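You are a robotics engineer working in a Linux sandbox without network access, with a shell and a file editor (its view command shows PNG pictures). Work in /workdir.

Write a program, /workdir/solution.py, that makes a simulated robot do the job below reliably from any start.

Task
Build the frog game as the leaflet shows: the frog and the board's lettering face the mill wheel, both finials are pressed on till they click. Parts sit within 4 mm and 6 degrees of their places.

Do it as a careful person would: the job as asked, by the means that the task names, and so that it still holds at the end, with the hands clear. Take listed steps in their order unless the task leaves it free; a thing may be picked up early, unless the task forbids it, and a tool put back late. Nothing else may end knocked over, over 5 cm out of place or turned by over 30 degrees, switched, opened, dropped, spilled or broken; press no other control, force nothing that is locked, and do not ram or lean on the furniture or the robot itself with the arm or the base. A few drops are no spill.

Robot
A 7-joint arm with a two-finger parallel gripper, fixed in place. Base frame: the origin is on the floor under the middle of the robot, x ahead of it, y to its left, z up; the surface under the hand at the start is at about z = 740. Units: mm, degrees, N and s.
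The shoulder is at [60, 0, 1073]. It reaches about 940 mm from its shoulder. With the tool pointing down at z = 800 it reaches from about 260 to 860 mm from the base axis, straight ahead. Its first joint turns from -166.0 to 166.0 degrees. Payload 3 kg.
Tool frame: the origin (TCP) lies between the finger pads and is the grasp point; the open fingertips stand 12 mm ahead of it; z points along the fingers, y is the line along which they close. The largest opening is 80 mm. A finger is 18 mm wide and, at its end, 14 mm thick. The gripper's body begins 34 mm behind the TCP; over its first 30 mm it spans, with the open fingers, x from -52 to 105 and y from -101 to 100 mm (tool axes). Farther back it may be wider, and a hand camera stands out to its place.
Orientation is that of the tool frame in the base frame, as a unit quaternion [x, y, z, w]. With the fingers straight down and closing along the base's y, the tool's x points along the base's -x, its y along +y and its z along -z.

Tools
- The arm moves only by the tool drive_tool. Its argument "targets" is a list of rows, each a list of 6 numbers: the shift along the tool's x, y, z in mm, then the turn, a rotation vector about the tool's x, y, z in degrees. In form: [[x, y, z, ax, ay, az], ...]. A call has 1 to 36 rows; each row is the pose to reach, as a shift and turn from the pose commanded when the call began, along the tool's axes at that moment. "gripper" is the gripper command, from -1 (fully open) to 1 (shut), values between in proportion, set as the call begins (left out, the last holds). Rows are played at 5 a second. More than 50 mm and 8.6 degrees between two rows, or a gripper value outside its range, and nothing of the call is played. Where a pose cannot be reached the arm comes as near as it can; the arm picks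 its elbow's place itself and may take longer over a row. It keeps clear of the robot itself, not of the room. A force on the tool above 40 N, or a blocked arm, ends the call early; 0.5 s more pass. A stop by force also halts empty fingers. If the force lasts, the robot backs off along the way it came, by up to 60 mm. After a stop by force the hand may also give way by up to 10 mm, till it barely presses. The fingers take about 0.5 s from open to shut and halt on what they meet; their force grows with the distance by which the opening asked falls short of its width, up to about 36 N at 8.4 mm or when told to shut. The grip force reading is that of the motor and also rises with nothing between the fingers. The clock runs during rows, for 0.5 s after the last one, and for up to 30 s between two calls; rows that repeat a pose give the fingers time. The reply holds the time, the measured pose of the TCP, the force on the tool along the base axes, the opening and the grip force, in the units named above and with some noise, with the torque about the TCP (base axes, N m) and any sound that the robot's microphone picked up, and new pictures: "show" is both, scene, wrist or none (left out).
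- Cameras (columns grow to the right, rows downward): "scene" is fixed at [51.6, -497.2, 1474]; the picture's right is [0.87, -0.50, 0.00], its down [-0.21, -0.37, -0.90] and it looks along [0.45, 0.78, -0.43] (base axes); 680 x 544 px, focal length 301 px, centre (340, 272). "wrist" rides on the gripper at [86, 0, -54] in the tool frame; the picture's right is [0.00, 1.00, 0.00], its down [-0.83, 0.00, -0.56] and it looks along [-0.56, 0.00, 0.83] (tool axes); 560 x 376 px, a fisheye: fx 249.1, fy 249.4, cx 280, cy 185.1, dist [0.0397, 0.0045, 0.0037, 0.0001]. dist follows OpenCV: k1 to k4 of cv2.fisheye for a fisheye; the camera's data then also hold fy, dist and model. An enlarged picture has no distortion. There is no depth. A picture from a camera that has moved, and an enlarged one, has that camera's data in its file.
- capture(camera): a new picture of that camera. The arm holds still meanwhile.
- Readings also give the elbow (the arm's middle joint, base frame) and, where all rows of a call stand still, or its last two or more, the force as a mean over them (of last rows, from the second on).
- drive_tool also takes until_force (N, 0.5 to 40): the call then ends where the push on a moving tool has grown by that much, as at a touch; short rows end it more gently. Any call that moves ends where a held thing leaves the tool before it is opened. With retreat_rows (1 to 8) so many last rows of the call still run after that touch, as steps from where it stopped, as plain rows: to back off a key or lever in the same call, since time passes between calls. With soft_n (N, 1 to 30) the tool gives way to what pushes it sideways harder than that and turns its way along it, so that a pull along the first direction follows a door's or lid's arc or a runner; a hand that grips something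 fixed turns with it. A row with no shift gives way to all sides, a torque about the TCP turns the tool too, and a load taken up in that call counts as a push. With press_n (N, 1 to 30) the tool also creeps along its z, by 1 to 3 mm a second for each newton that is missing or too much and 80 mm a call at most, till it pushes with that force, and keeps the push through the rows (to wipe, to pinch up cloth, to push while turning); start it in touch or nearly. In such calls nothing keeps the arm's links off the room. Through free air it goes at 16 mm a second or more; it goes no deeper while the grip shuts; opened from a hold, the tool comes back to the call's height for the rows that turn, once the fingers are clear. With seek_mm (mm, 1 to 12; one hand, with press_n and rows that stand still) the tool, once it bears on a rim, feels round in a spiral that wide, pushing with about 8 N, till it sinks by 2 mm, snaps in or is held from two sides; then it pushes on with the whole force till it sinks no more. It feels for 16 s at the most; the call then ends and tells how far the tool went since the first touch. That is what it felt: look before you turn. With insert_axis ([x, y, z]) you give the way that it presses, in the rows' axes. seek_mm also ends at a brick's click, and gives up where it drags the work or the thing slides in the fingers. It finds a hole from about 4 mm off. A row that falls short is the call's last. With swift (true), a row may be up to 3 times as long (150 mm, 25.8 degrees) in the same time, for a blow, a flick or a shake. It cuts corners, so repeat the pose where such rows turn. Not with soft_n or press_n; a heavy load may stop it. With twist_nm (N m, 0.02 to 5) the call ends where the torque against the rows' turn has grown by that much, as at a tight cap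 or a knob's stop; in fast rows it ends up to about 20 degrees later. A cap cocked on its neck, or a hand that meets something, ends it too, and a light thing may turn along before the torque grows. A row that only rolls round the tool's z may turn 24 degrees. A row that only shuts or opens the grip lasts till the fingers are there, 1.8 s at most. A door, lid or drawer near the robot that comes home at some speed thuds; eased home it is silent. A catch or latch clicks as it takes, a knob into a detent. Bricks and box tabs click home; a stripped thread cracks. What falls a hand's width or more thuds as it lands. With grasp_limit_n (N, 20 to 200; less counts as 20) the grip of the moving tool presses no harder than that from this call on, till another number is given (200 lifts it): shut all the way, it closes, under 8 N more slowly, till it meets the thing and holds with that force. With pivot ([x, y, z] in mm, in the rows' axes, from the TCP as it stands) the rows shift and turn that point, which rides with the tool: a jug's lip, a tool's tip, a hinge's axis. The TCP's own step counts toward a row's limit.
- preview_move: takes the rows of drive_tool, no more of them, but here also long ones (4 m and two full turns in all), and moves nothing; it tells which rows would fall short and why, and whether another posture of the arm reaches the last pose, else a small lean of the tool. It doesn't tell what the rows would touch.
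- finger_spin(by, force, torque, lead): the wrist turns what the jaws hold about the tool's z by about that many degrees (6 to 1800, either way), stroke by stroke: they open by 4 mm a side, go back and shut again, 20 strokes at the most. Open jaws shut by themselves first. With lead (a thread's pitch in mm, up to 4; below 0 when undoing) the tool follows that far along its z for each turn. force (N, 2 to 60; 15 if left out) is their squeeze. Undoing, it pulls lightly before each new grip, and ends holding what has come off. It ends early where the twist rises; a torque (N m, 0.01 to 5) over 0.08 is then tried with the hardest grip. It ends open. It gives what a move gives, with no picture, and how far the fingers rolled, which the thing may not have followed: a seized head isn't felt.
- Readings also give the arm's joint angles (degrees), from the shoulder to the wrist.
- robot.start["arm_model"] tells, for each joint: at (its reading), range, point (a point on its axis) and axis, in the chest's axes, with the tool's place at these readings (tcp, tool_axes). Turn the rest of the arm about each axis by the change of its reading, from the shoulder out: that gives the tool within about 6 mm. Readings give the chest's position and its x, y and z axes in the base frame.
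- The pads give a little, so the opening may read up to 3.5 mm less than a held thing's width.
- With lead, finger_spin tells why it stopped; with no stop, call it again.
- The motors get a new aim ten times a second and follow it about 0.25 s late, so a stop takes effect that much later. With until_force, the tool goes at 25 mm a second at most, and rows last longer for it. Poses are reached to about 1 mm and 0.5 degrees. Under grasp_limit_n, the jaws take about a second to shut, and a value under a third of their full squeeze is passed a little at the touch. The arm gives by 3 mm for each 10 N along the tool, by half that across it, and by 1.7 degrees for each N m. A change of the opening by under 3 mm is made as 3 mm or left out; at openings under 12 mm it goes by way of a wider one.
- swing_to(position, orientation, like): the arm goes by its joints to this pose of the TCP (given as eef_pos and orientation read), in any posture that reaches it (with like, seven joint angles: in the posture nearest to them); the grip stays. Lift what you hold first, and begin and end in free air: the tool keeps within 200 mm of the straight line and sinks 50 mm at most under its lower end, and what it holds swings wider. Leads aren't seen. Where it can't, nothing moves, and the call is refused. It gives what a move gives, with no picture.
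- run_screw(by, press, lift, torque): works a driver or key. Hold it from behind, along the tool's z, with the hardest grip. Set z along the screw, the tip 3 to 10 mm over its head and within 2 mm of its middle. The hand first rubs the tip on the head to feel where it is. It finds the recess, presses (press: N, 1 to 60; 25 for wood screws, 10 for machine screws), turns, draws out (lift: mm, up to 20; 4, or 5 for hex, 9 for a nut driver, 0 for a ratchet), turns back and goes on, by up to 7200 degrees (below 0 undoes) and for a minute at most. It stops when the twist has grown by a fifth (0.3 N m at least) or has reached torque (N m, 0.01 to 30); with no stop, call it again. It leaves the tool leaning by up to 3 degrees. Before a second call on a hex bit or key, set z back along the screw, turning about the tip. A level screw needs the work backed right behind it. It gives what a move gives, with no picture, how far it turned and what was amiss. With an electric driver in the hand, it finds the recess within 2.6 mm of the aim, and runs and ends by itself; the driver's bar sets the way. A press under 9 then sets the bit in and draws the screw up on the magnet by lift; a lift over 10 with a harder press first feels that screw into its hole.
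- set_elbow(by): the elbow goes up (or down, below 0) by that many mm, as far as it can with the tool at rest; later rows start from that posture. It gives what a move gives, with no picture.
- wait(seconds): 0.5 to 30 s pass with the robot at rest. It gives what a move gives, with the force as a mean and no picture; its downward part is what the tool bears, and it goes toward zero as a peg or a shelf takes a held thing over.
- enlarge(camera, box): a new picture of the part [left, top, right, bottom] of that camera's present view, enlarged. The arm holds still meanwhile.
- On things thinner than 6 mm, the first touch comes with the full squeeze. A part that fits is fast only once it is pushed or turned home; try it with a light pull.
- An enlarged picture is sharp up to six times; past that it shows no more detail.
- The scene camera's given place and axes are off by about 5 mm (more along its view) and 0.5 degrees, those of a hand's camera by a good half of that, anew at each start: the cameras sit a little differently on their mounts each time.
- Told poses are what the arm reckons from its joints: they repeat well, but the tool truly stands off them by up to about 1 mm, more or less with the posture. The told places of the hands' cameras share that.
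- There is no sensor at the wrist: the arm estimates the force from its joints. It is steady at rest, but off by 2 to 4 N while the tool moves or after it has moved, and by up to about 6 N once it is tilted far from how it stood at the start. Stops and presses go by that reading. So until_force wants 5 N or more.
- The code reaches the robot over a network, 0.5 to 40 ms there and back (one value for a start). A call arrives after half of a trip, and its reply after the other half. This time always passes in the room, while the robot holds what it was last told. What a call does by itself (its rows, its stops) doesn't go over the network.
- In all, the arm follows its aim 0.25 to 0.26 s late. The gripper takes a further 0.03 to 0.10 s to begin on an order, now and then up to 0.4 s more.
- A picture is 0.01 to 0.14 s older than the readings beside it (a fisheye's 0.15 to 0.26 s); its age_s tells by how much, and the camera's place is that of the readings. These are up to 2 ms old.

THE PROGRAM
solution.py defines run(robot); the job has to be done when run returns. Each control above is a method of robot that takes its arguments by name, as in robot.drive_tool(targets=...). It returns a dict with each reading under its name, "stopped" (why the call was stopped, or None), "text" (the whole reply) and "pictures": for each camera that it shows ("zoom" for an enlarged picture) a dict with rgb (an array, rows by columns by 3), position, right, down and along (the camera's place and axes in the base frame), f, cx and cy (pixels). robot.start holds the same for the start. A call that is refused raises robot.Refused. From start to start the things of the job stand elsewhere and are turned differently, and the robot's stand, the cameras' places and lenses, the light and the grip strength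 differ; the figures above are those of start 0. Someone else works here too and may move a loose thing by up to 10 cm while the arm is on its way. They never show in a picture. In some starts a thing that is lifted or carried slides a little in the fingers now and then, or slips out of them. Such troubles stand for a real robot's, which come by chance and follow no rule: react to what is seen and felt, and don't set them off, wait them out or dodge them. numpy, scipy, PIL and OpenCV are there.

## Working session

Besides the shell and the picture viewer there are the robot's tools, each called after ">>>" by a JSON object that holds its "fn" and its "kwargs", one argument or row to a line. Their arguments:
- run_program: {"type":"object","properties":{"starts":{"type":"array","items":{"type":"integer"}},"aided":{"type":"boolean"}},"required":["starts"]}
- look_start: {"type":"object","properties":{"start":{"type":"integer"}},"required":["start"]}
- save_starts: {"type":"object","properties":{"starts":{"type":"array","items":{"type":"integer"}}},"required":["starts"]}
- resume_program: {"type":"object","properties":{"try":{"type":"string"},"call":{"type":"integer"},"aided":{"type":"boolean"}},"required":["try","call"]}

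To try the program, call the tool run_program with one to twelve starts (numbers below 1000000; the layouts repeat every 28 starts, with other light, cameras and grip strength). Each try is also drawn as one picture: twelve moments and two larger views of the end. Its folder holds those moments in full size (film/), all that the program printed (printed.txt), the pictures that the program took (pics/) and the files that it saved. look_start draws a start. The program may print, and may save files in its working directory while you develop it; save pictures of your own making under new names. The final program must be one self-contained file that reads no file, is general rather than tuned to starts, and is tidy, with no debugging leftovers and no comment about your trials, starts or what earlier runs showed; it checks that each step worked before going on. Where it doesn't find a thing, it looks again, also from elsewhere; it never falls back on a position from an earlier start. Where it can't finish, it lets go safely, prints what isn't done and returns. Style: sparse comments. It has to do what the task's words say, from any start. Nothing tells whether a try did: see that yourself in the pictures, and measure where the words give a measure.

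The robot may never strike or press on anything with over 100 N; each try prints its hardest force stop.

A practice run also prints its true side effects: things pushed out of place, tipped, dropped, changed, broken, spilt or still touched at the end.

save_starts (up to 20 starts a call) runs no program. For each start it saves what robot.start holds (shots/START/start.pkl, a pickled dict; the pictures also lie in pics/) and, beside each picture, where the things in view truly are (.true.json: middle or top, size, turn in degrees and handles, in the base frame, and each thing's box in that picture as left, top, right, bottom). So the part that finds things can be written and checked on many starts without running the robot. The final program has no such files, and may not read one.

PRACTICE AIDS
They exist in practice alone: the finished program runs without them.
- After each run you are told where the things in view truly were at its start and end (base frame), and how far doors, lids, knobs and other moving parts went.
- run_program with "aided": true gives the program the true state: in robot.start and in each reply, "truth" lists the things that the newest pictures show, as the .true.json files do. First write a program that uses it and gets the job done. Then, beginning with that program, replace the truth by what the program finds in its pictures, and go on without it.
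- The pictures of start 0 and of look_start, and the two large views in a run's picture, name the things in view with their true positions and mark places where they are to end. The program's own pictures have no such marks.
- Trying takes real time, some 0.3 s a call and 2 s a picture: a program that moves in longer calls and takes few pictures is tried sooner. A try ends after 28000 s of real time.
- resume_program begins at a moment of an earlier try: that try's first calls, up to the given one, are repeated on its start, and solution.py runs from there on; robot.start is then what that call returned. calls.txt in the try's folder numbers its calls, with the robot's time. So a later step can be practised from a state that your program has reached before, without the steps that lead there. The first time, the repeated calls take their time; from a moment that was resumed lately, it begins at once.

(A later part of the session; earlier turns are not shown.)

View /workdir/v/scenes0.jpg

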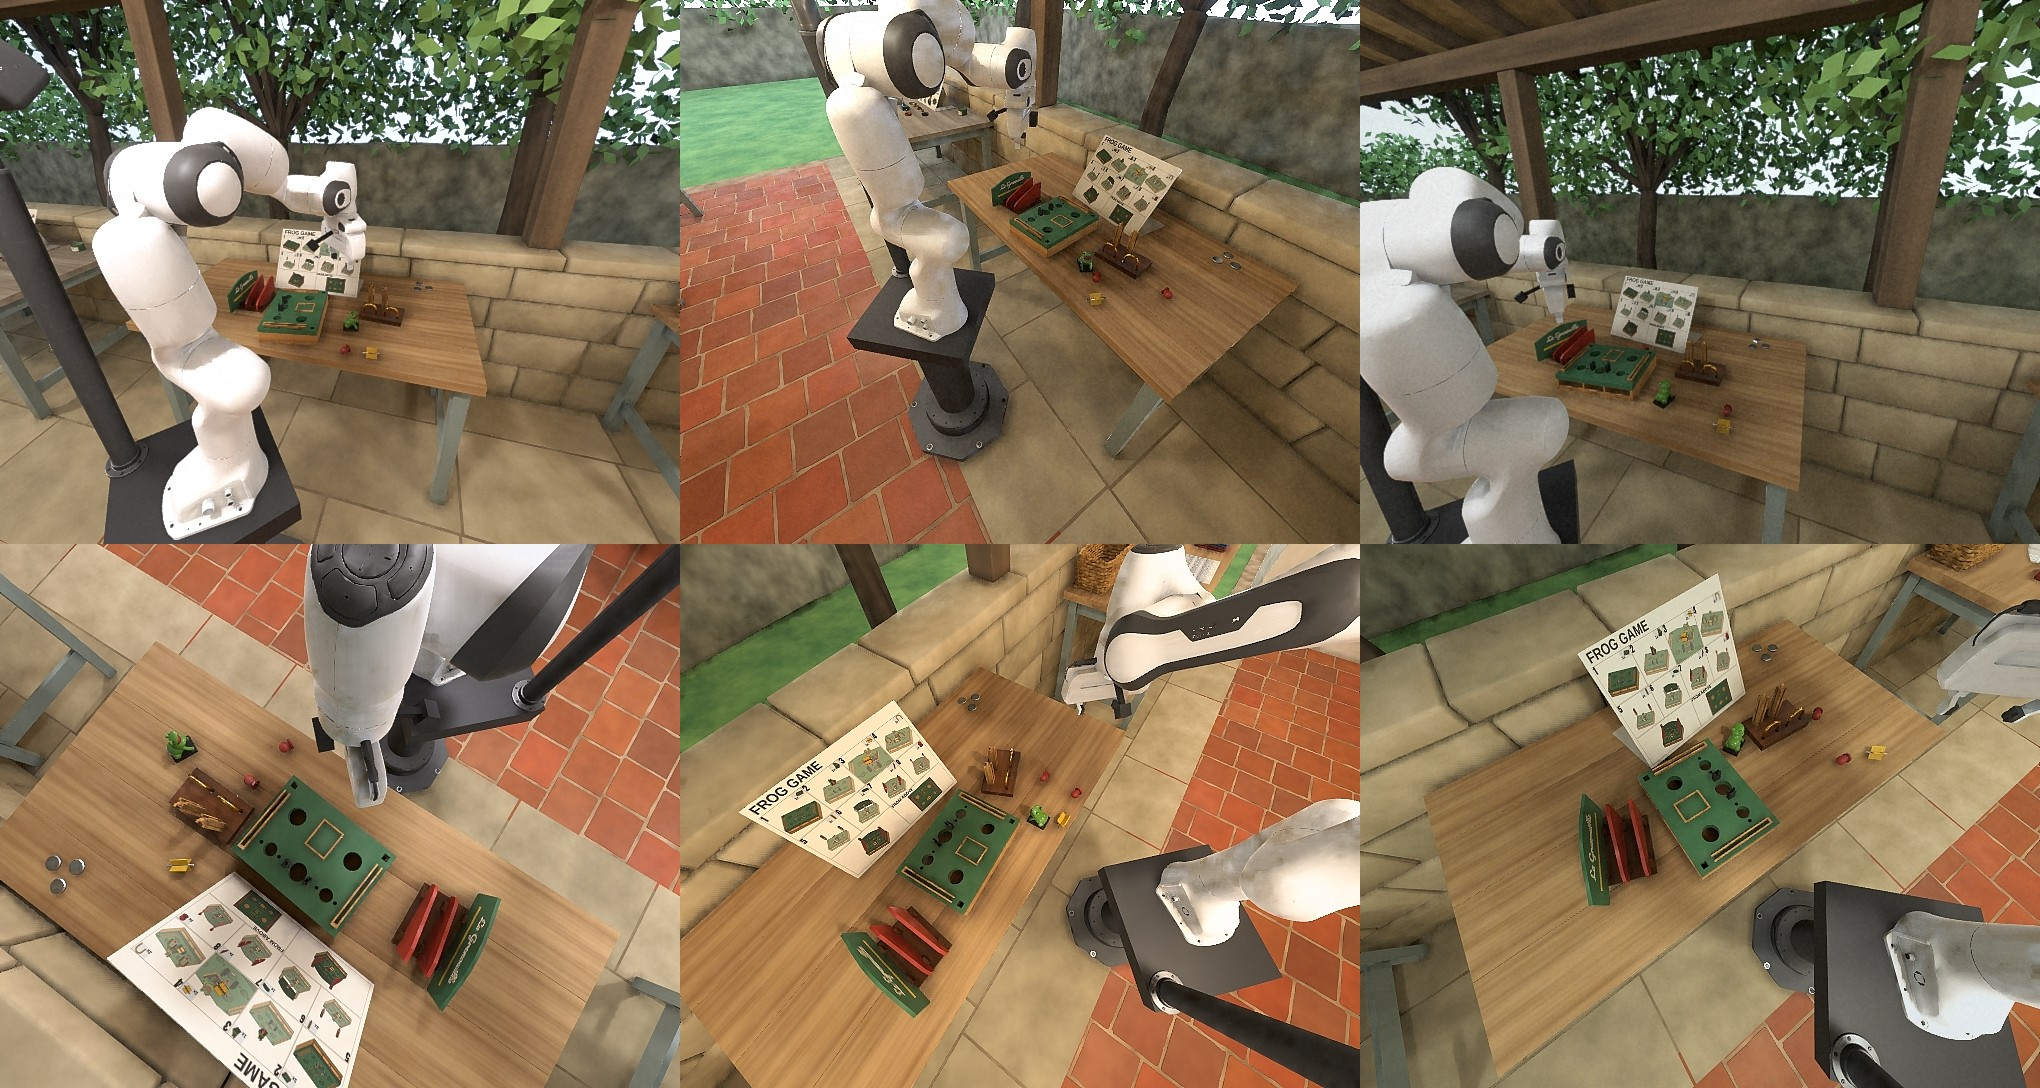

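View /workdir/v/scenes24.jpg

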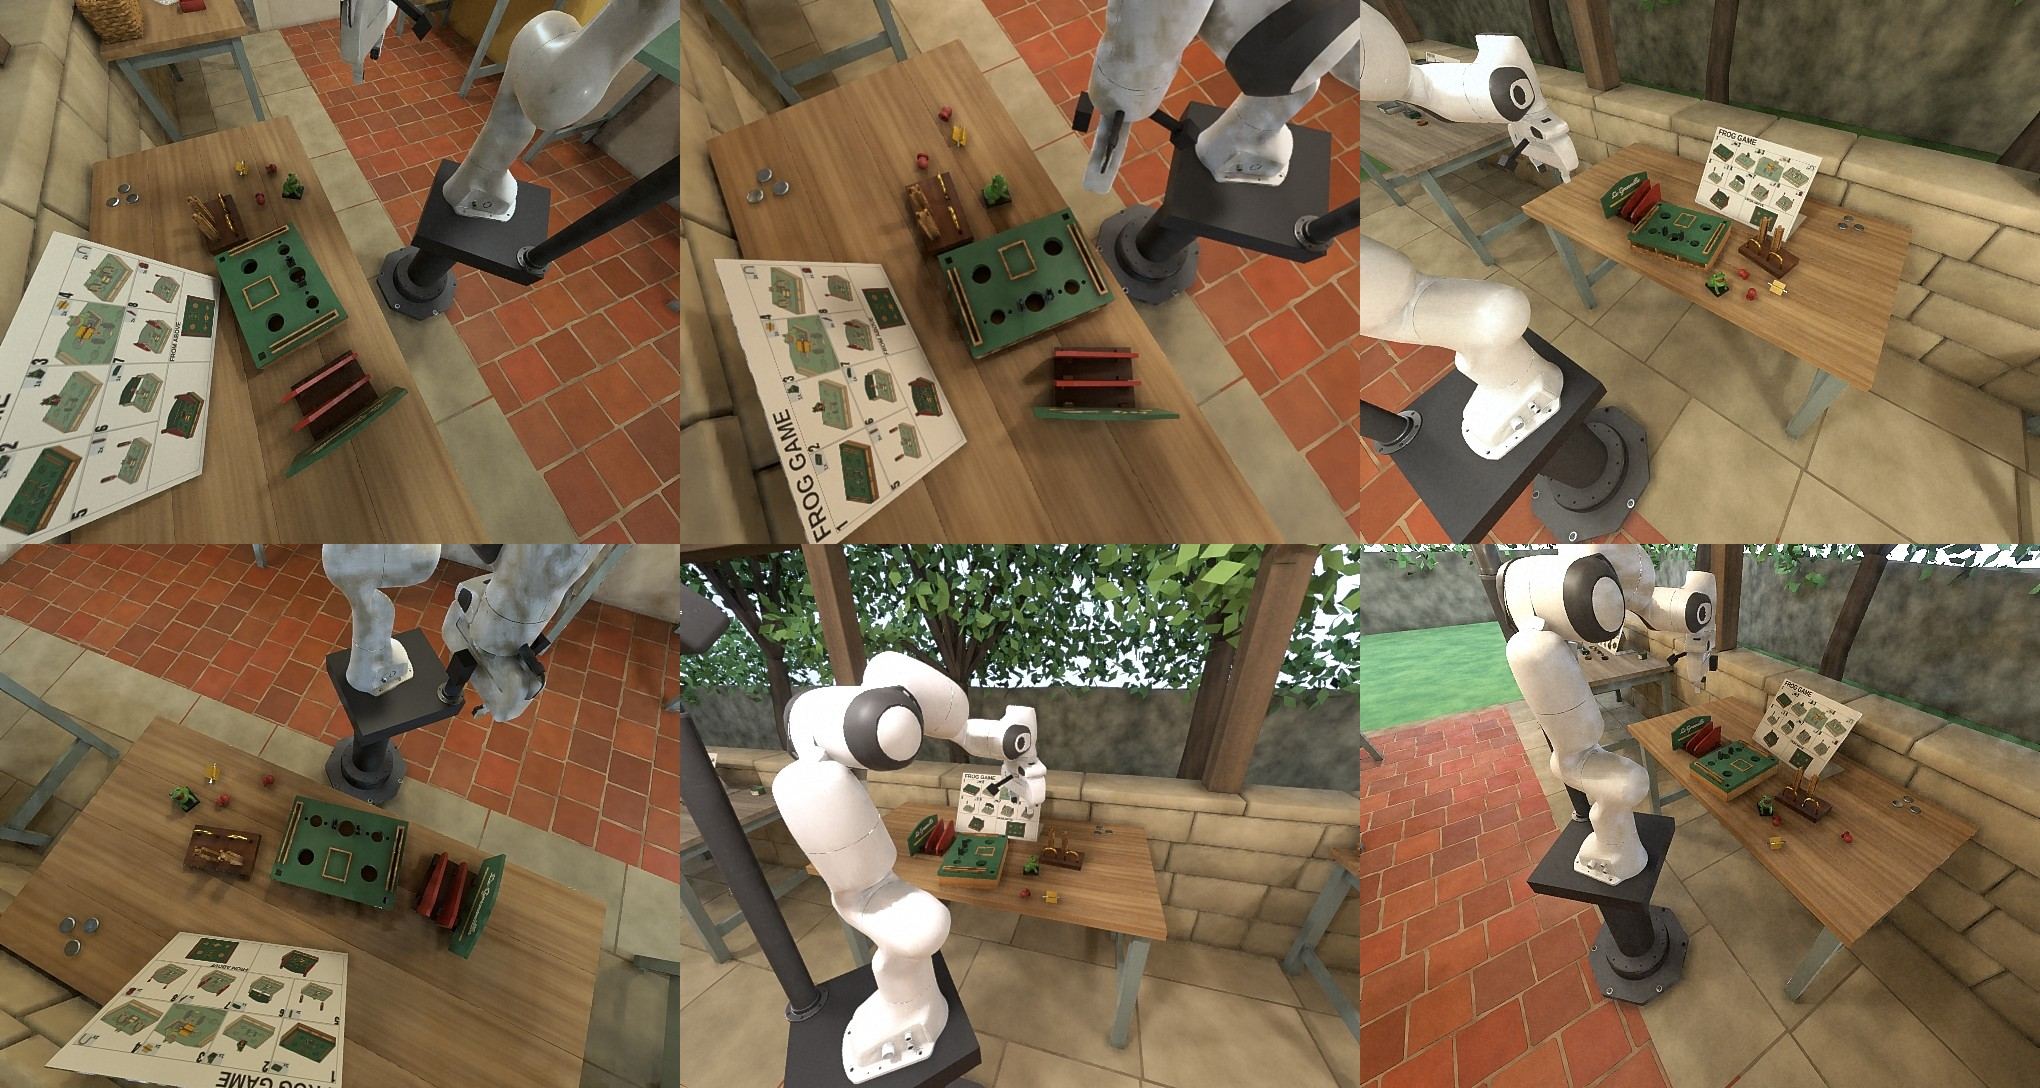

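```bash
cd /workdir; cat > solution.py <<'E'
import numpy as np
def run(robot):
    print(robot.start.keys())
    print(robot.start.get('truth'))
    r=robot.enlarge(camera='scene',box=[330,120,470,245])
    print(r.keys(), {k:(v if k!='rgb' else v.shape) for k,v in r['pictures']['zoom'].items()})
    print(r['text'])
    for b in ([340,122,410,178],[395,135,465,191],[330,165,400,221],[385,180,455,236]):
        robot.enlarge(camera='scene',box=b)
    r=robot.enlarge(camera='wrist',box=[100,50,460,300])
    print(r.keys(), {k:(v if k!='rgb' else v.shape) for k,v in r['pictures']['zoom'].items()})
    r=robot.enlarge(camera='wrist',box=[0,0,560,376])
    print(r.keys(), {k:(v if k!='rgb' else v.shape) for k,v in r['pictures']['zoom'].items()})
    r=robot.enlarge(camera='wrist',box=[300,200,400,300])
    print(r.keys(), {k:(v if k!='rgb' else v.shape) for k,v in r['pictures']['zoom'].items()})
    r=robot.capture(camera='wrist')
    print(r.keys(), {k:(v if k!='rgb' else v.shape) for k,v in r['pictures']['wrist'].items()})
    r=robot.preview_move(targets=[[0,0,-50,0,0,0],[-600,0,0,0,0,0]])
    print(r)
    r=robot.drive_tool(targets=[[0,0,-20,0,0,0]])
    print(r)
E
```

```text
(no output)
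```

>>> {"fn": "run_program", "kwargs": {
  "starts": [26],
  "aided": true
}}

```text
start 26: the program ran to its end; ended at 1 s after 11 calls; force stops 0; side effects: none; picture: runs/003_start26/film.png
truly, at the start (base frame, mm): game table middle [695.0, 2.0, 791.0], turned -81.0 degrees; corner post middle [831.0, -250.0, 808.0], turned -104.0 degrees; hoop middle [775.0, -246.0, 779.0], turned -104.0 degrees; corner post middle [816.0, -308.0, 808.0], turned -104.0 degrees; hoop middle [753.0, -334.0, 779.0], turned -104.0 degrees; back board middle [764.0, 320.0, 807.0], turned -2.0 degrees; side board middle [762.0, 268.0, 794.0], turned -92.0 degrees; side board middle [760.0, 216.0, 794.0], turned -92.0 degrees; frog middle [579.0, -218.0, 777.0], turned -20.0 degrees; mill wheel middle [674.0, -382.0, 754.0], turned 88.0 degrees; finial middle [668.0, -264.0, 754.0], turned 80.0 degrees; finial middle [609.0, -324.0, 754.0], turned 11.0 degrees
truly, at the end (base frame, mm): game table middle [695.0, 2.0, 791.0], turned -81.0 degrees; corner post middle [831.0, -250.0, 808.0], turned -104.0 degrees; hoop middle [775.0, -246.0, 779.0], turned -104.0 degrees; corner post middle [816.0, -308.0, 808.0], turned -104.0 degrees; hoop middle [753.0, -334.0, 779.0], turned -104.0 degrees; back board middle [764.0, 320.0, 807.0], turned -2.0 degrees; side board middle [762.0, 268.0, 794.0], turned -92.0 degrees; side board middle [760.0, 216.0, 794.0], turned -92.0 degrees; frog middle [579.0, -218.0, 777.0], turned -20.0 degrees; mill wheel middle [674.0, -382.0, 754.0], turned 88.0 degrees; finial middle [668.0, -264.0, 754.0], turned 80.0 degrees; finial middle [609.0, -324.0, 754.0], turned 11.0 degrees
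rist_force: [-2.0, -2.0, 0.3]\nft_torque: [0.42, -0.3, -0.13]\nfinger_gap: 79.9\ngrasp_force: 0.1\njoint angles: [27.2, -21.4, 1.6, 136.9, 0.7, 64.4, 28.4]\nelbow: [25.1, -15.0, 1396.9]\njoints allow a turn about the tool's z of: [100.0, -290.0]\nchest position: [-0.1, -0.0, 1073.0]\nchest axes: [[1.0, 0.0, 0.0], [0.0, 1.0, 0.0], [0.0, 0.0, 1.0]]", 'time': 0.9, 'eef_pos': [438.0, 209.1, 1099.0], 'orientation': [0.0, 1.0, 0.0, 0.0], 'wrist_force': [-2.0, -2.0, 0.3], 'ft_torque': [0.42, -0.3, -0.13], 'finger_gap': 79.9, 'grasp_force': 0.1, 'joint angles': [27.2, -21.4, 1.6, 136.9, 0.7, 64.4, 28.4], 'elbow': [25.1, -15.0, 1396.9], "joints allow a turn about the tool's z of": [100.0, -290.0], 'chest position': [-0.1, -0.0, 1073.0], 'chest axes': [[1.0, 0.0, 0.0], [0.0, 1.0, 0.0], [0.0, 0.0, 1.0]], 'truth': [{'name': 'game table', 'centre': [695.0, 2.0, 791.0], 'size': [300.0, 220.0, 102.0], 'yaw': -81.0, 'tilt': 0, 'foot_top_z': [740.0, 842.0]}, {'name': 'corner post', 'centre': [831.0, -250.0, 808.0], 'size': [22.0, 22.0, 125.0], 'yaw': -104.0, 'tilt': 0, 'foot_top_z': [746.0, 871.0]}, {'name': 'hoop', 'centre': [775.0, -246.0, 779.0], 'size': [62.0, 8.0, 67.0], 'yaw': -104.0, 'tilt': 0, 'foot_top_z': [746.0, 813.0]}, {'name': 'corner post', 'centre': [816.0, -308.0, 808.0], 'size': [22.0, 22.0, 125.0], 'yaw': -104.0, 'tilt': 0, 'foot_top_z': [746.0, 871.0]}, {'name': 'hoop', 'centre': [753.0, -334.0, 779.0], 'size': [62.0, 8.0, 67.0], 'yaw': -104.0, 'tilt': 0, 'foot_top_z': [746.0, 813.0]}, {'name': 'back board', 'centre': [764.0, 320.0, 807.0], 'size': [251.0, 8.0, 118.0], 'yaw': -2.0, 'tilt': 0, 'foot_top_z': [748.0, 866.0]}, {'name': 'side board', 'centre': [762.0, 268.0, 794.0], 'size': [8.0, 171.0, 92.0], 'yaw': -92.0, 'tilt': 0, 'foot_top_z': [748.0, 840.0]}, {'name':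 'side board', 'centre': [760.0, 216.0, 794.0], 'size': [8.0, 171.0, 92.0], 'yaw': -92.0, 'tilt': 0, 'foot_top_z': [748.0, 840.0]}, {'name': 'frog', 'centre': [579.0, -218.0, 777.0], 'size': [48.0, 62.0, 75.0], 'yaw': -20.0, 'tilt': 0, 'foot_top_z': [740.0, 815.0]}, {'name': 'mill wheel', 'centre': [674.0, -382.0, 754.0], 'size': [65.0, 29.0, 29.0], 'yaw': 88.0, 'tilt': 0, 'foot_top_z': [740.0, 769.0]}, {'name': 'finial', 'centre': [668.0, -264.0, 754.0], 'size': [28.0, 28.0, 34.0], 'yaw': 80.0, 'tilt': 90, 'foot_top_z': [740.0, 768.0]}, {'name': 'finial', 'centre': [609.0, -324.0, 754.0], 'size': [28.0, 28.0, 34.0], 'yaw': 11.0, 'tilt': 90, 'foot_top_z': [740.0, 768.0]}], 'pictures': {}}
```

```bash
cd /workdir; ls -R runs/003_start26; cut -c1-900 runs/003_start26/printed.txt; cat runs/003_start26/calls.txt
```

```text
runs/003_start26:
calls.txt
film
film.png
pics
printed.txt
solution.py

runs/003_start26/film:
00_0s.png
01_0s.png
02_0s.png
03_0s.png
04_0s.png
05_0s.png
06_1s.png
07_1s.png
08_1s.png
09_1s.png
10_1s.png
11_1s.png

runs/003_start26/pics:
000_scene.json
000_scene.png
000_wrist.json
000_wrist.png
001_zoom.json
001_zoom.png
002_zoom.json
002_zoom.png
003_zoom.json
003_zoom.png
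004_zoom.json
004_zoom.png
005_zoom.json
005_zoom.png
006_zoom.json
006_zoom.png
007_zoom.json
007_zoom.png
008_zoom.json
008_zoom.png
009_wrist.json
009_wrist.png
dict_keys(['stopped', 'text', 'time', 'eef_pos', 'orientation', 'wrist_force', 'ft_torque', 'finger_gap', 'grasp_force', 'joint angles', 'elbow', 'chest position', 'chest axes', 'truth', 'pictures', 'arm_model'])
[{'name': 'game table', 'centre': [695.0, 2.0, 791.0], 'size': [300.0, 220.0, 102.0], 'yaw': -81.0, 'tilt': 0, 'foot_top_z': [740.0, 842.0]}, {'name': 'corner post', 'centre': [831.0, -250.0, 808.0], 'size': [22.0, 22.0, 125.0], 'yaw': -104.0, 'tilt': 0, 'foot_top_z': [746.0, 871.0]}, {'name': 'hoop', 'centre': [775.0, -246.0, 779.0], 'size': [62.0, 8.0, 67.0], 'yaw': -104.0, 'tilt': 0, 'foot_top_z': [746.0, 813.0]}, {'name': 'corner post', 'centre': [816.0, -308.0, 808.0], 'size': [22.0, 22.0, 125.0], 'yaw': -104.0, 'tilt': 0, 'foot_top_z': [746.0, 871.0]}, {'name': 'hoop', 'centre': [753.0, -334.0, 779.0], 'size': [62.0, 8.0, 67.0], 'yaw': -104.0, 'tilt': 0, 'foot_top_z': [746.0, 813.0]}, {'name': 'back board', 'centre': [764.0, 320.0, 807.0], 'size': [251.0, 8.0, 118.0], 'yaw': -2.0, 'tilt': 0, 'foot_top_z': [748.0, 866.0]}, {'name': 'side board', 'centre': [762.0, 268.0, 794.0], 'siz
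dict_keys(['stopped', 'text', '4.35 times; it has an f, cx and cy of its own', 'truth', 'pictures']) {'position': array([  52. , -498.8, 1472.9]), 'right': array([ 0.5415, -0.8407,  0.    ]), 'down': array([-0.6204, -0.3996, -0.6749]), 'along': array([ 0.5674,  0.3655, -0.7379]), 'f': 1289.2, 'cx': 78.9, 'cy': 661.5, 'age_s': 0.025, 'rgb': (544, 680, 3)}
4.35 times; it has an f, cx and cy of its own
dict_keys(['stopped', 'text', '1.18 times; it has an f, cx and cy of its own', 'truth', 'pictures']) {'position': array([ 351. ,  209.1, 1133.2]), 'right': array([-1.e-03,  1.e+00, -6.e-04]), 'down': array([0.8263, 0.0012, 0.5631]), 'along': array([ 5.631e-01,  1.000e-04, -8.263e-01]), 'f': 293.4, 'cx': 279.8, 'cy': 298.3, 'age_s': 0.231, 'rgb': (560, 560, 3)}
dict_keys(['stopped', 'text', '0.52 times; it has an f, cx and cy of its own', 'truth', 'pictures']) {'position': array([ 351. ,  209.1, 1133.2]), 'right': array([-1.e-03,  1.e+00, -6.e-04]), 'down': array([0.8263, 0.0012, 0.5631]), 'along': array([ 5.631e-01,  1.000e-04, -8.263e-01]), 'f': 130.6, 'cx': 279.8, 'cy': 279.8, 'age_s': 0.217, 'rgb': (560, 560, 3)}
dict_keys(['stopped', 'text', '4.74 times; it has an f, cx and cy of its own', 'truth', 'pictures']) {'position': array([ 351. ,  209.1, 1133.2]), 'right': array([-1.e-03,  1.e+00, -6.e-04]), 'down': array([0.8263, 0.0012, 0.5631]), 'along': array([ 5.631e-01,  1.000e-04, -8.263e-01]), 'f': 1181.1, 'cx': -95.4, 'cy': -69.0, 'age_s': 0.227, 'rgb': (560, 560, 3)}
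dict_keys(['stopped', 'text', 'taken', 'truth', 'pictures']) {'position': array([ 351. ,  209.1, 1133.2]), 'right': array([-1.e-03,  1.e+00, -6.e-04]), 'down': array([0.8263, 0.0012, 0.5631]), 'along': array([ 5.631e-01,  1.000e-04, -8.263e-01]), 'f': 249.1, 'cx': 280.0, 'cy': 185.1, 'fy': 249.4, 'dist': array([0.0397, 0.0045, 0.0037, 0.0001]), 'model': 'fisheye', 'age_s': 0.224, 'rgb': (376, 560, 3)}
{'stopped': None, 'text': 'would fall short: row 2 (row 2: the arm is stretched; short by 239.0 mm and 0.0 degrees; no clear posture reaches the last pose from here)', 'would fall short': 'row 2 (row 2: the arm is stretched; short by 239.0 mm and 0.0 degrees; no clear posture reaches the last pose from here)', 'truth': [{'name': 'game table', 'centre': [695.0, 2.0, 791.0], 'size': [300.0, 220.0, 102.0], 'yaw': -81.0, 'tilt': 0, 'foot_top_z': [740.0, 842.0]}, {'name': 'corner post', 'centre': [831.0, -250.0, 808.0], 'size': [22.0, 22.0, 125.0], 'yaw': -104.0, 'tilt': 0, 'foot_top_z': [746.0, 871.0]}, {'name': 'hoop', 'centre': [775.0, -246.0, 779.0], 'size': [62.0, 8.0, 67.0], 'yaw': -104.0, 'tilt': 0, 'foot_top_z': [746.0, 813.0]}, {'name': 'corner post', 'centre': [816.0, -308.0, 808.0], 'size': [22.0, 22.0, 125.0], 'yaw': -104.0, 'tilt': 0, 'foot_top_z': [746.0, 871.0]}, {'name': 'hoop
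{'stopped': None, 'text': "time: 0.9\neef_pos: [438.0, 209.1, 1099.0]\norientation: [0.0, 1.0, 0.0, 0.0]\nwrist_force: [-2.0, -2.0, 0.3]\nft_torque: [0.42, -0.3, -0.13]\nfinger_gap: 79.9\ngrasp_force: 0.1\njoint angles: [27.2, -21.4, 1.6, 136.9, 0.7, 64.4, 28.4]\nelbow: [25.1, -15.0, 1396.9]\njoints allow a turn about the tool's z of: [100.0, -290.0]\nchest position: [-0.1, -0.0, 1073.0]\nchest axes: [[1.0, 0.0, 0.0], [0.0, 1.0, 0.0], [0.0, 0.0, 1.0]]", 'time': 0.9, 'eef_pos': [438.0, 209.1, 1099.0], 'orientation': [0.0, 1.0, 0.0, 0.0], 'wrist_force': [-2.0, -2.0, 0.3], 'ft_torque': [0.42, -0.3, -0.13], 'finger_gap': 79.9, 'grasp_force': 0.1, 'joint angles': [27.2, -21.4, 1.6, 136.9, 0.7, 64.4, 28.4], 'elbow': [25.1, -15.0, 1396.9], "joints allow a turn about the tool's z of": [100.0, -290.0], 'chest position': [-0.1, -0.0, 1073.0], 'chest axes': [[1.0, 0.0, 0.0], [0.0, 1.0, 0.0], [0.0, 
1 0.0 s enlarge
2 0.0 s enlarge
3 0.1 s enlarge
4 0.1 s enlarge
5 0.1 s enlarge
6 0.1 s enlarge
7 0.1 s enlarge
8 0.1 s enlarge
9 0.2 s capture
10 0.2 s preview_move
11 0.9 s drive_tool
```

```bash
cd /workdir; cat > mont.py <<'E'
import sys
from PIL import Image
def mont(out,cols,files,scale=1):
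    ims=[Image.open(f).convert('RGB') for f in files]
    ims=[i.resize((int(i.width*scale),int(i.height*scale)),Image.LANCZOS) for i in ims]
    w=max(i.width for i in ims);h=max(i.height for i in ims)
    rows=-(-len(ims)//cols)
    M=Image.new('RGB',(w*cols,h*rows))
    for k,i in enumerate(ims): M.paste(i,(k%cols*w,k//cols*h))
    M.save(out,quality=92)
if __name__=='__main__':
    mont(sys.argv[1],int(sys.argv[2]),sys.argv[4:],float(sys.argv[3]))
E
python3 mont.py v/a.jpg 2 1 runs/003_start26/pics/00[2-5]_zoom.png
```

```text
(no output)
```

View /workdir/v/a.jpg

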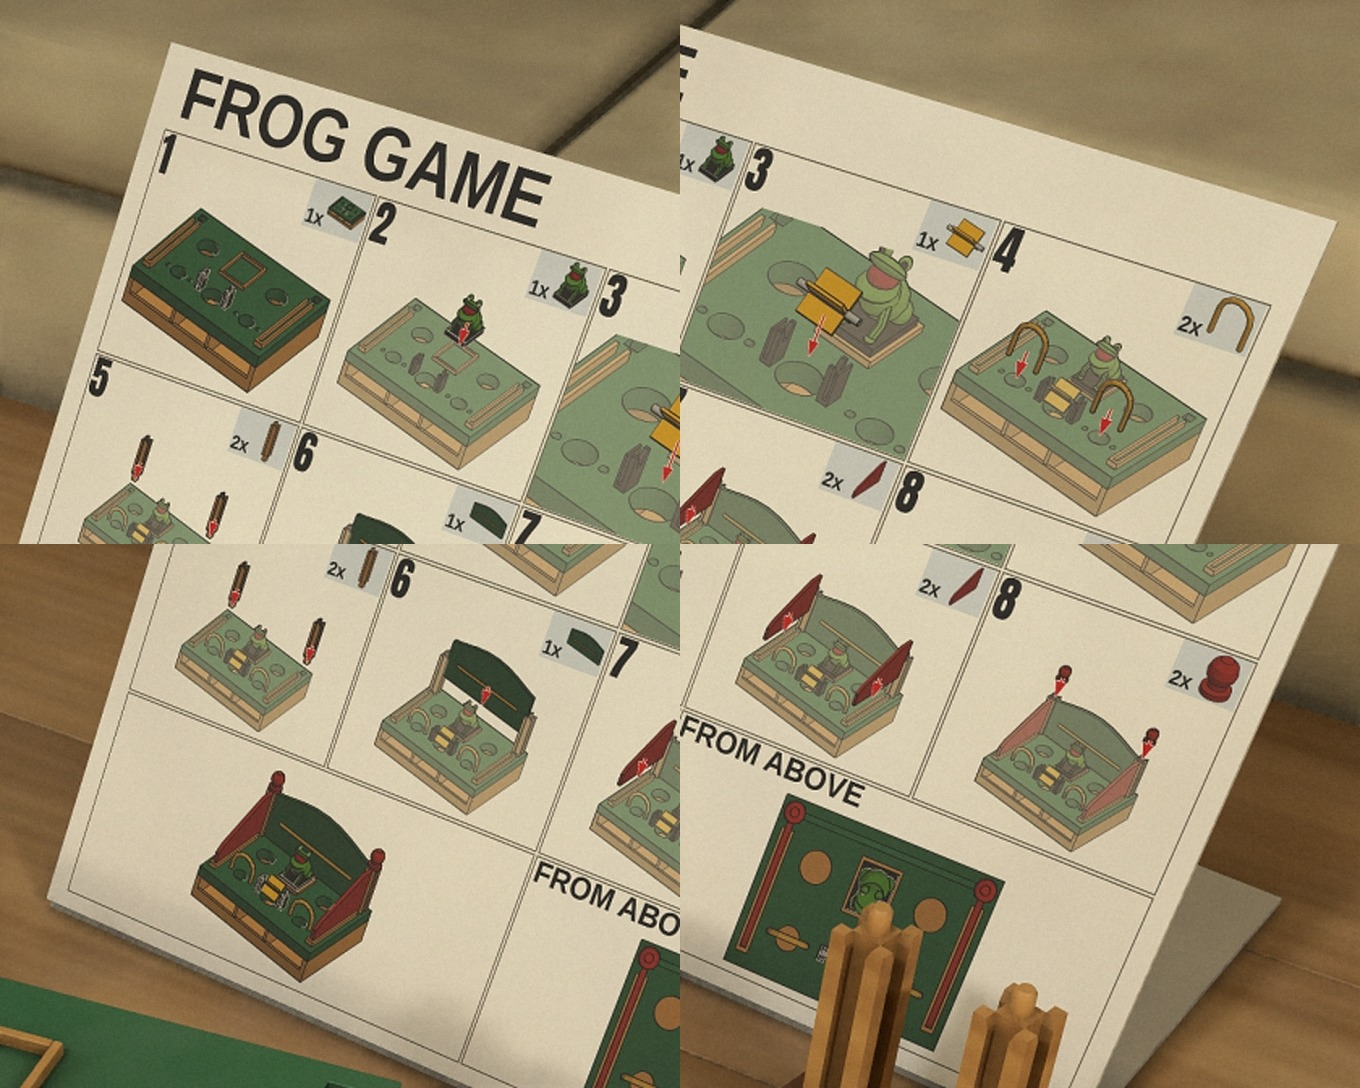

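View /workdir/runs/003_start26/film.png

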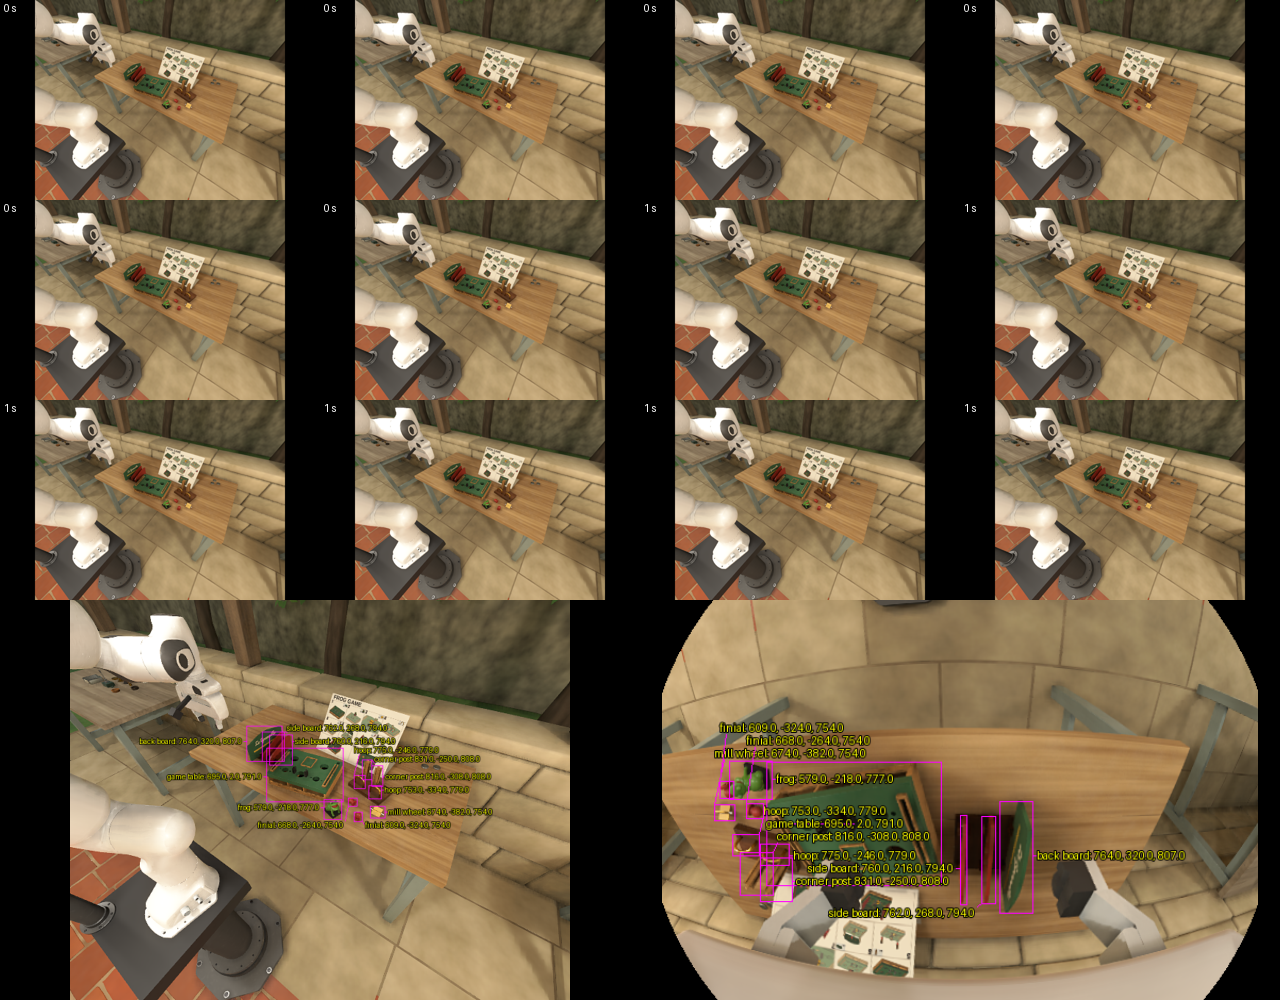

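```bash
cd /workdir; mkdir -p dev; cat > dev/base0.py <<'E'
import numpy as np, cv2, pickle
from scipy.spatial.transform import Rotation as Rot
def Rz(a): return Rot.from_euler('z',a,degrees=True).as_matrix()
def Ry(a): return Rot.from_euler('y',a,degrees=True).as_matrix()
def Rx(a): return Rot.from_euler('x',a,degrees=True).as_matrix()
def pose(p=(0,0,0),R=np.eye(3)):
    T=np.eye(4);T[:3,:3]=R;T[:3,3]=p;return T
inv=np.linalg.inv
DOWN=np.diag([-1.,1,-1])
class Arm:
    def __init__(s,robot):
        s.r=robot; s.take(robot.start); s.log=[]
        w=robot.start.get('pictures',{}).get('wrist') or robot.capture(camera='wrist')['pictures']['wrist']
        s.w=w
        s.mount=inv(s.T)@pose(w['position'],np.array([w['right'],w['down'],w['along']]).T)
    def take(s,r):
        s.last=r
        s.T=pose(r['eef_pos'],Rot.from_quat(r['orientation']).as_matrix()); return r
    def go(s,T,step=40,turn=8,hold=1,**kw):
        while True:
            D=inv(s.T)@T
            v=np.r_[D[:3,3],Rot.from_matrix(D[:3,:3]).as_rotvec(degrees=True)]
            n=int(max(np.linalg.norm(v[:3])/step,np.linalg.norm(v[3:])/turn))+1
            rows=[(v*min(k+1,n)/n).tolist() for k in range(min(n+hold,36))]
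            r=s.take(s.r.drive_tool(targets=rows,**kw))
            if n<=36 or r['stopped']: break
        E=inv(T)@s.T
        print('go',np.round(T[:3,3],1),'err',np.round(s.T[:3,3]-T[:3,3],1),np.round(Rot.from_matrix(E[:3,:3]).as_rotvec(degrees=True),2),'F',r['wrist_force'],'q',r['joint angles'],r['finger_gap'],r['stopped'])
        return r
    def zoom(s,c,rad,name=''):
        C=s.T@s.mount
        p=(inv(C)@np.r_[c,1])[:3]
        h=rad*np.linalg.norm(p)/p[2]**2
        x=p[:2]/p[2]+np.array([[-h,0],[h,0],[0,-h],[0,h]])
        r=np.linalg.norm(x,axis=1);th=np.arctan(r);k=s.w['dist']
        td=th*(1+k[0]*th**2+k[1]*th**4+k[2]*th**6+k[3]*th**8)
        u=x*(td/r)[:,None]*[s.w['f'],s.w['fy']]+[s.w['cx'],s.w['cy']]
        b=np.r_[np.maximum(u.min(0),0),np.minimum(u.max(0),[560,376])]
        z=s.r.enlarge(camera='wrist',box=[int(v) for v in b])['pictures']['zoom']
        s.log.append(dict(z,T=s.T.copy(),name=name,gap=s.last['finger_gap']))
        return z
    def view(s,c,az,el,d,rad,name='',off=-10):
        # camera looks toward azimuth az, el degrees off vertical
        R=Rz(az)@Ry(-(el-34.2-off))@DOWN
        dirn=Rz(az)@np.array([np.sin(np.radians(el)),0,-np.cos(np.radians(el))])
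        p=np.array(c)-d*dirn-R@s.mount[:3,3]
        s.go(pose(p,R),hold=3)
        return s.zoom(c,rad,name)
    def save(s): pickle.dump(s.log,open('views.pkl','wb'))
E
cat dev/base0.py > solution.py; cat >> solution.py <<'E'
def run(robot):
    a=Arm(robot)
    tb=np.array([354,464,800.])
    for az in (36,-44,-120,-44,36,126):
        a.view(tb,az,15,400,200,'table')
    a.view(tb,36,2,350,180,'table',off=-15)
    R=Rz(-54)
    for p in ([-125,85],[125,85],[0,40],[-100,-50],[0,-50],[100,-50]):
        a.zoom(tb+R@np.r_[p,0],55,'tz')
    a.view(tb,36,45,330,180,'table',off=0)
    for p in ([-125,85],[125,85],[0,40],[-100,-50],[0,-50],[100,-50]):
        a.zoom(tb+R@np.r_[p,10],55,'tz')
    a.view(tb,126,50,330,180,'table',off=0)
    for p in ([125,85],[0,-50]):
        a.zoom(tb+R@np.r_[p,15],50,'tz')
    a.zoom(a.T[:3,3],60,'fingers')
    a.go(a.T,gripper=0,hold=3)
    a.zoom(a.T[:3,3],40,'fingers')
    a.go(a.T,gripper=1,hold=3)
    a.zoom(a.T[:3,3],30,'fingers')
    a.save()
E
```

```text
(no output)
```

>>> {"fn": "run_program", "kwargs": {
  "starts": [7]
}}

```text
start 7: the program ran to its end; ended at 36 s after 37 calls; force stops 0; side effects: none; picture: runs/004_start7/film.png
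truly, at the start (base frame, mm): game table middle [354.0, 464.0, 791.0], turned -54.0 degrees; corner post middle [514.0, 292.0, 808.0], turned -38.0 degrees; hoop middle [488.0, 243.0, 779.0], turned -38.0 degrees; corner post middle [561.0, 256.0, 808.0], turned -38.0 degrees; hoop middle [559.0, 188.0, 779.0], turned -38.0 degrees; back board middle [85.0, 666.0, 807.0], turned 78.0 degrees; side board middle [136.0, 655.0, 794.0], turned -12.0 degrees; side board middle [187.0, 644.0, 794.0], turned -12.0 degrees; frog middle [260.0, 290.0, 777.0], turned 81.0 degrees; mill wheel middle [761.0, 185.0, 754.0], turned 131.0 degrees; finial middle [587.0, 69.0, 754.0], turned -77.0 degrees; finial middle [490.0, 120.0, 754.0], turned 129.0 degrees; post holder middle [542.0, 239.0, 751.0], turned -38.0 degrees
truly, at the end (base frame, mm): game table middle [354.0, 464.0, 791.0], turned -54.0 degrees; corner post middle [514.0, 292.0, 808.0], turned -38.0 degrees; hoop middle [488.0, 243.0, 779.0], turned -38.0 degrees; corner post middle [561.0, 256.0, 808.0], turned -38.0 degrees; hoop middle [559.0, 188.0, 779.0], turned -38.0 degrees; back board middle [85.0, 666.0, 807.0], turned 78.0 degrees; side board middle [136.0, 655.0, 794.0], turned -12.0 degrees; side board middle [187.0, 644.0, 794.0], turned -12.0 degrees; frog middle [260.0, 290.0, 777.0], turned 81.0 degrees; finial middle [587.0, 69.0, 754.0], turned -77.0 degrees; finial middle [490.0, 120.0, 754.0], turned 129.0 degrees; post holder middle [542.0, 239.0, 751.0], turned -38.0 degrees; leaflet middle [562.0, 663.0, 873.0], turned -56.0 degrees
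go [ 331.7  447.7 1119.4] err [ 0.2  0.3 -0.4] [-0.18  0.16  0.35] F [0.9, -0.8, -1.3] q [24.6, -0.7, 32.7, 110.5, 4.0, 78.9, 20.5] 80.0 None
go [ 334.   483.1 1119.4] err [ 0.2 -0.2  0.5] [ 0.02 -0.04 -0.44] F [0.8, -0.2, -1.3] q [24.3, -1.9, 33.0, 113.7, 10.9, 66.5, 96.7] 80.0 None
go [ 367.7  488.  1119.4] err [-6.5 -1.2 -0.4] [  2.17  -0.18 -13.84] F [0.7, -0.7, -1.6] q [-57.9, -89.0, 59.5, 109.6, 86.6, 114.0, 119.0] 80.0 None
go [ 334.   483.1 1119.4] err [ 0.1 -0.3  0.1] [-0.09  0.01 -0.4 ] F [-0.8, -0.9, 0.0] q [-55.1, -79.6, 63.6, 107.5, 79.5, 116.2, 58.4] 80.0 None
go [ 331.7  447.7 1119.4] err [-0.2  0.5  0.6] [ 0.08 -0.24  0.26] F [0.7, 1.8, -1.7] q [-53.7, -73.7, 66.7, 104.5, 63.8, 115.6, -22.2] 80.0 None
go [ 370.3  441.7 1119.4] err [ 0.2  0.2 -0.2] [-0.14 -0.12  0.04] F [0.0, -1.1, -2.5] q [-48.9, -67.8, 71.2, 107.8, 54.1, 96.8, -110.0] 80.0 None
go [ 397.4  495.4 1072.9] err [-0.6 -0.1 -0.9] [ 0.1   0.01 -0.05] F [0.3, 0.4, -1.2] q [-71.9, -71.7, 78.8, 84.2, 67.0, 118.8, -17.9] 80.0 None
go [241.5 382.1 996.3] err [0.5 0.2 0.2] [-0.29  0.2   0.1 ] F [0.8, 0.1, -1.0] q [7.6, -36.5, 60.6, 151.9, 39.1, 44.5, 1.7] 80.0 None
go [445.6 338.1 983.5] err [-0.1 -0.3  0.8] [-0.02  0.08  0.01] F [0.2, -0.5, -0.8] q [6.0, 0.8, 31.3, 132.0, 20.5, 48.9, -102.5] 80.0 None
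go [445.5 337.8 984.3] err [0.  0.1 0. ] [ 0. -0.  0.] F [0.1, -0.6, -0.6] q [6.0, 0.8, 31.3, 132.0, 20.5, 48.8, -102.5] 40.0 None
go [445.5 337.9 984.3] err [0.  0.  0.1] [ 0. -0.  0.] F [0.1, -0.4, -0.6] q [6.0, 0.8, 31.3, 132.0, 20.5, 48.8, -102.5] 0.0 None
```

```bash
cd /workdir; ls runs/004_start7 runs/004_start7/pics | tr '\n' ' '; cat > dev/vm.py <<'E'
import sys,pickle,numpy as np,cv2
from PIL import Image
def show(ims,out,cols=3,gamma=0.75,labels=None):
    h=max(i.shape[0] for i in ims);w=max(i.shape[1] for i in ims)
    M=np.zeros((h*(-(-len(ims)//cols)),w*cols,3),np.uint8)
    for k,i in enumerate(ims):
        j=(255*(i/255.)**gamma).astype(np.uint8).copy()
        if j.ndim==2: j=np.dstack([j]*3)
        if labels is not None: cv2.putText(j,str(labels[k]),(4,16),0,.5,(255,255,0),1)
        M[k//cols*h:k//cols*h+i.shape[0],k%cols*w:k%cols*w+i.shape[1]]=j
    Image.fromarray(M).save(out,quality=92)
if __name__=='__main__':
    V=pickle.load(open(sys.argv[1]+'/views.pkl','rb'))
    idx=[int(a) for a in sys.argv[3:]]
    show([V[i]['rgb'] for i in idx],sys.argv[2],labels=idx,cols=3 if len(idx)!=4 else 2)
E
python3 dev/vm.py runs/004_start7 v/a.jpg 6 7 8 9 10 11; python3 dev/vm.py runs/004_start7 v/b.jpg 13 15 18 20 21 22 23 24
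```

```text
runs/004_start7: calls.txt film film.png pics printed.txt solution.py views.pkl  runs/004_start7/pics: 000_scene.json 000_scene.png 000_wrist.json 000_wrist.png 002_zoom.json 002_zoom.png 005_zoom.json 005_zoom.png 007_zoom.json 007_zoom.png 010_zoom.json 010_zoom.png 013_zoom.json 013_zoom.png 015_zoom.json 015_zoom.png 018_zoom.json 018_zoom.png 019_zoom.json 019_zoom.png 020_zoom.json 020_zoom.png 021_zoom.json 021_zoom.png 022_zoom.json 022_zoom.png 023_zoom.json 023_zoom.png 024_zoom.json 024_zoom.png 026_zoom.json 026_zoom.png 027_zoom.json 027_zoom.png 028_zoom.json 028_zoom.png 029_zoom.json 029_zoom.png 030_zoom.json 030_zoom.png 031_zoom.json 031_zoom.png 032_zoom.json 032_zoom.png 035_zoom.json 035_zoom.png 036_zoom.json 036_zoom.png 037_zoom.json 037_zoom.png 038_zoom.json 038_zoom.png 040_zoom.json 040_zoom.png 042_zoom.json 042_zoom.png 
```

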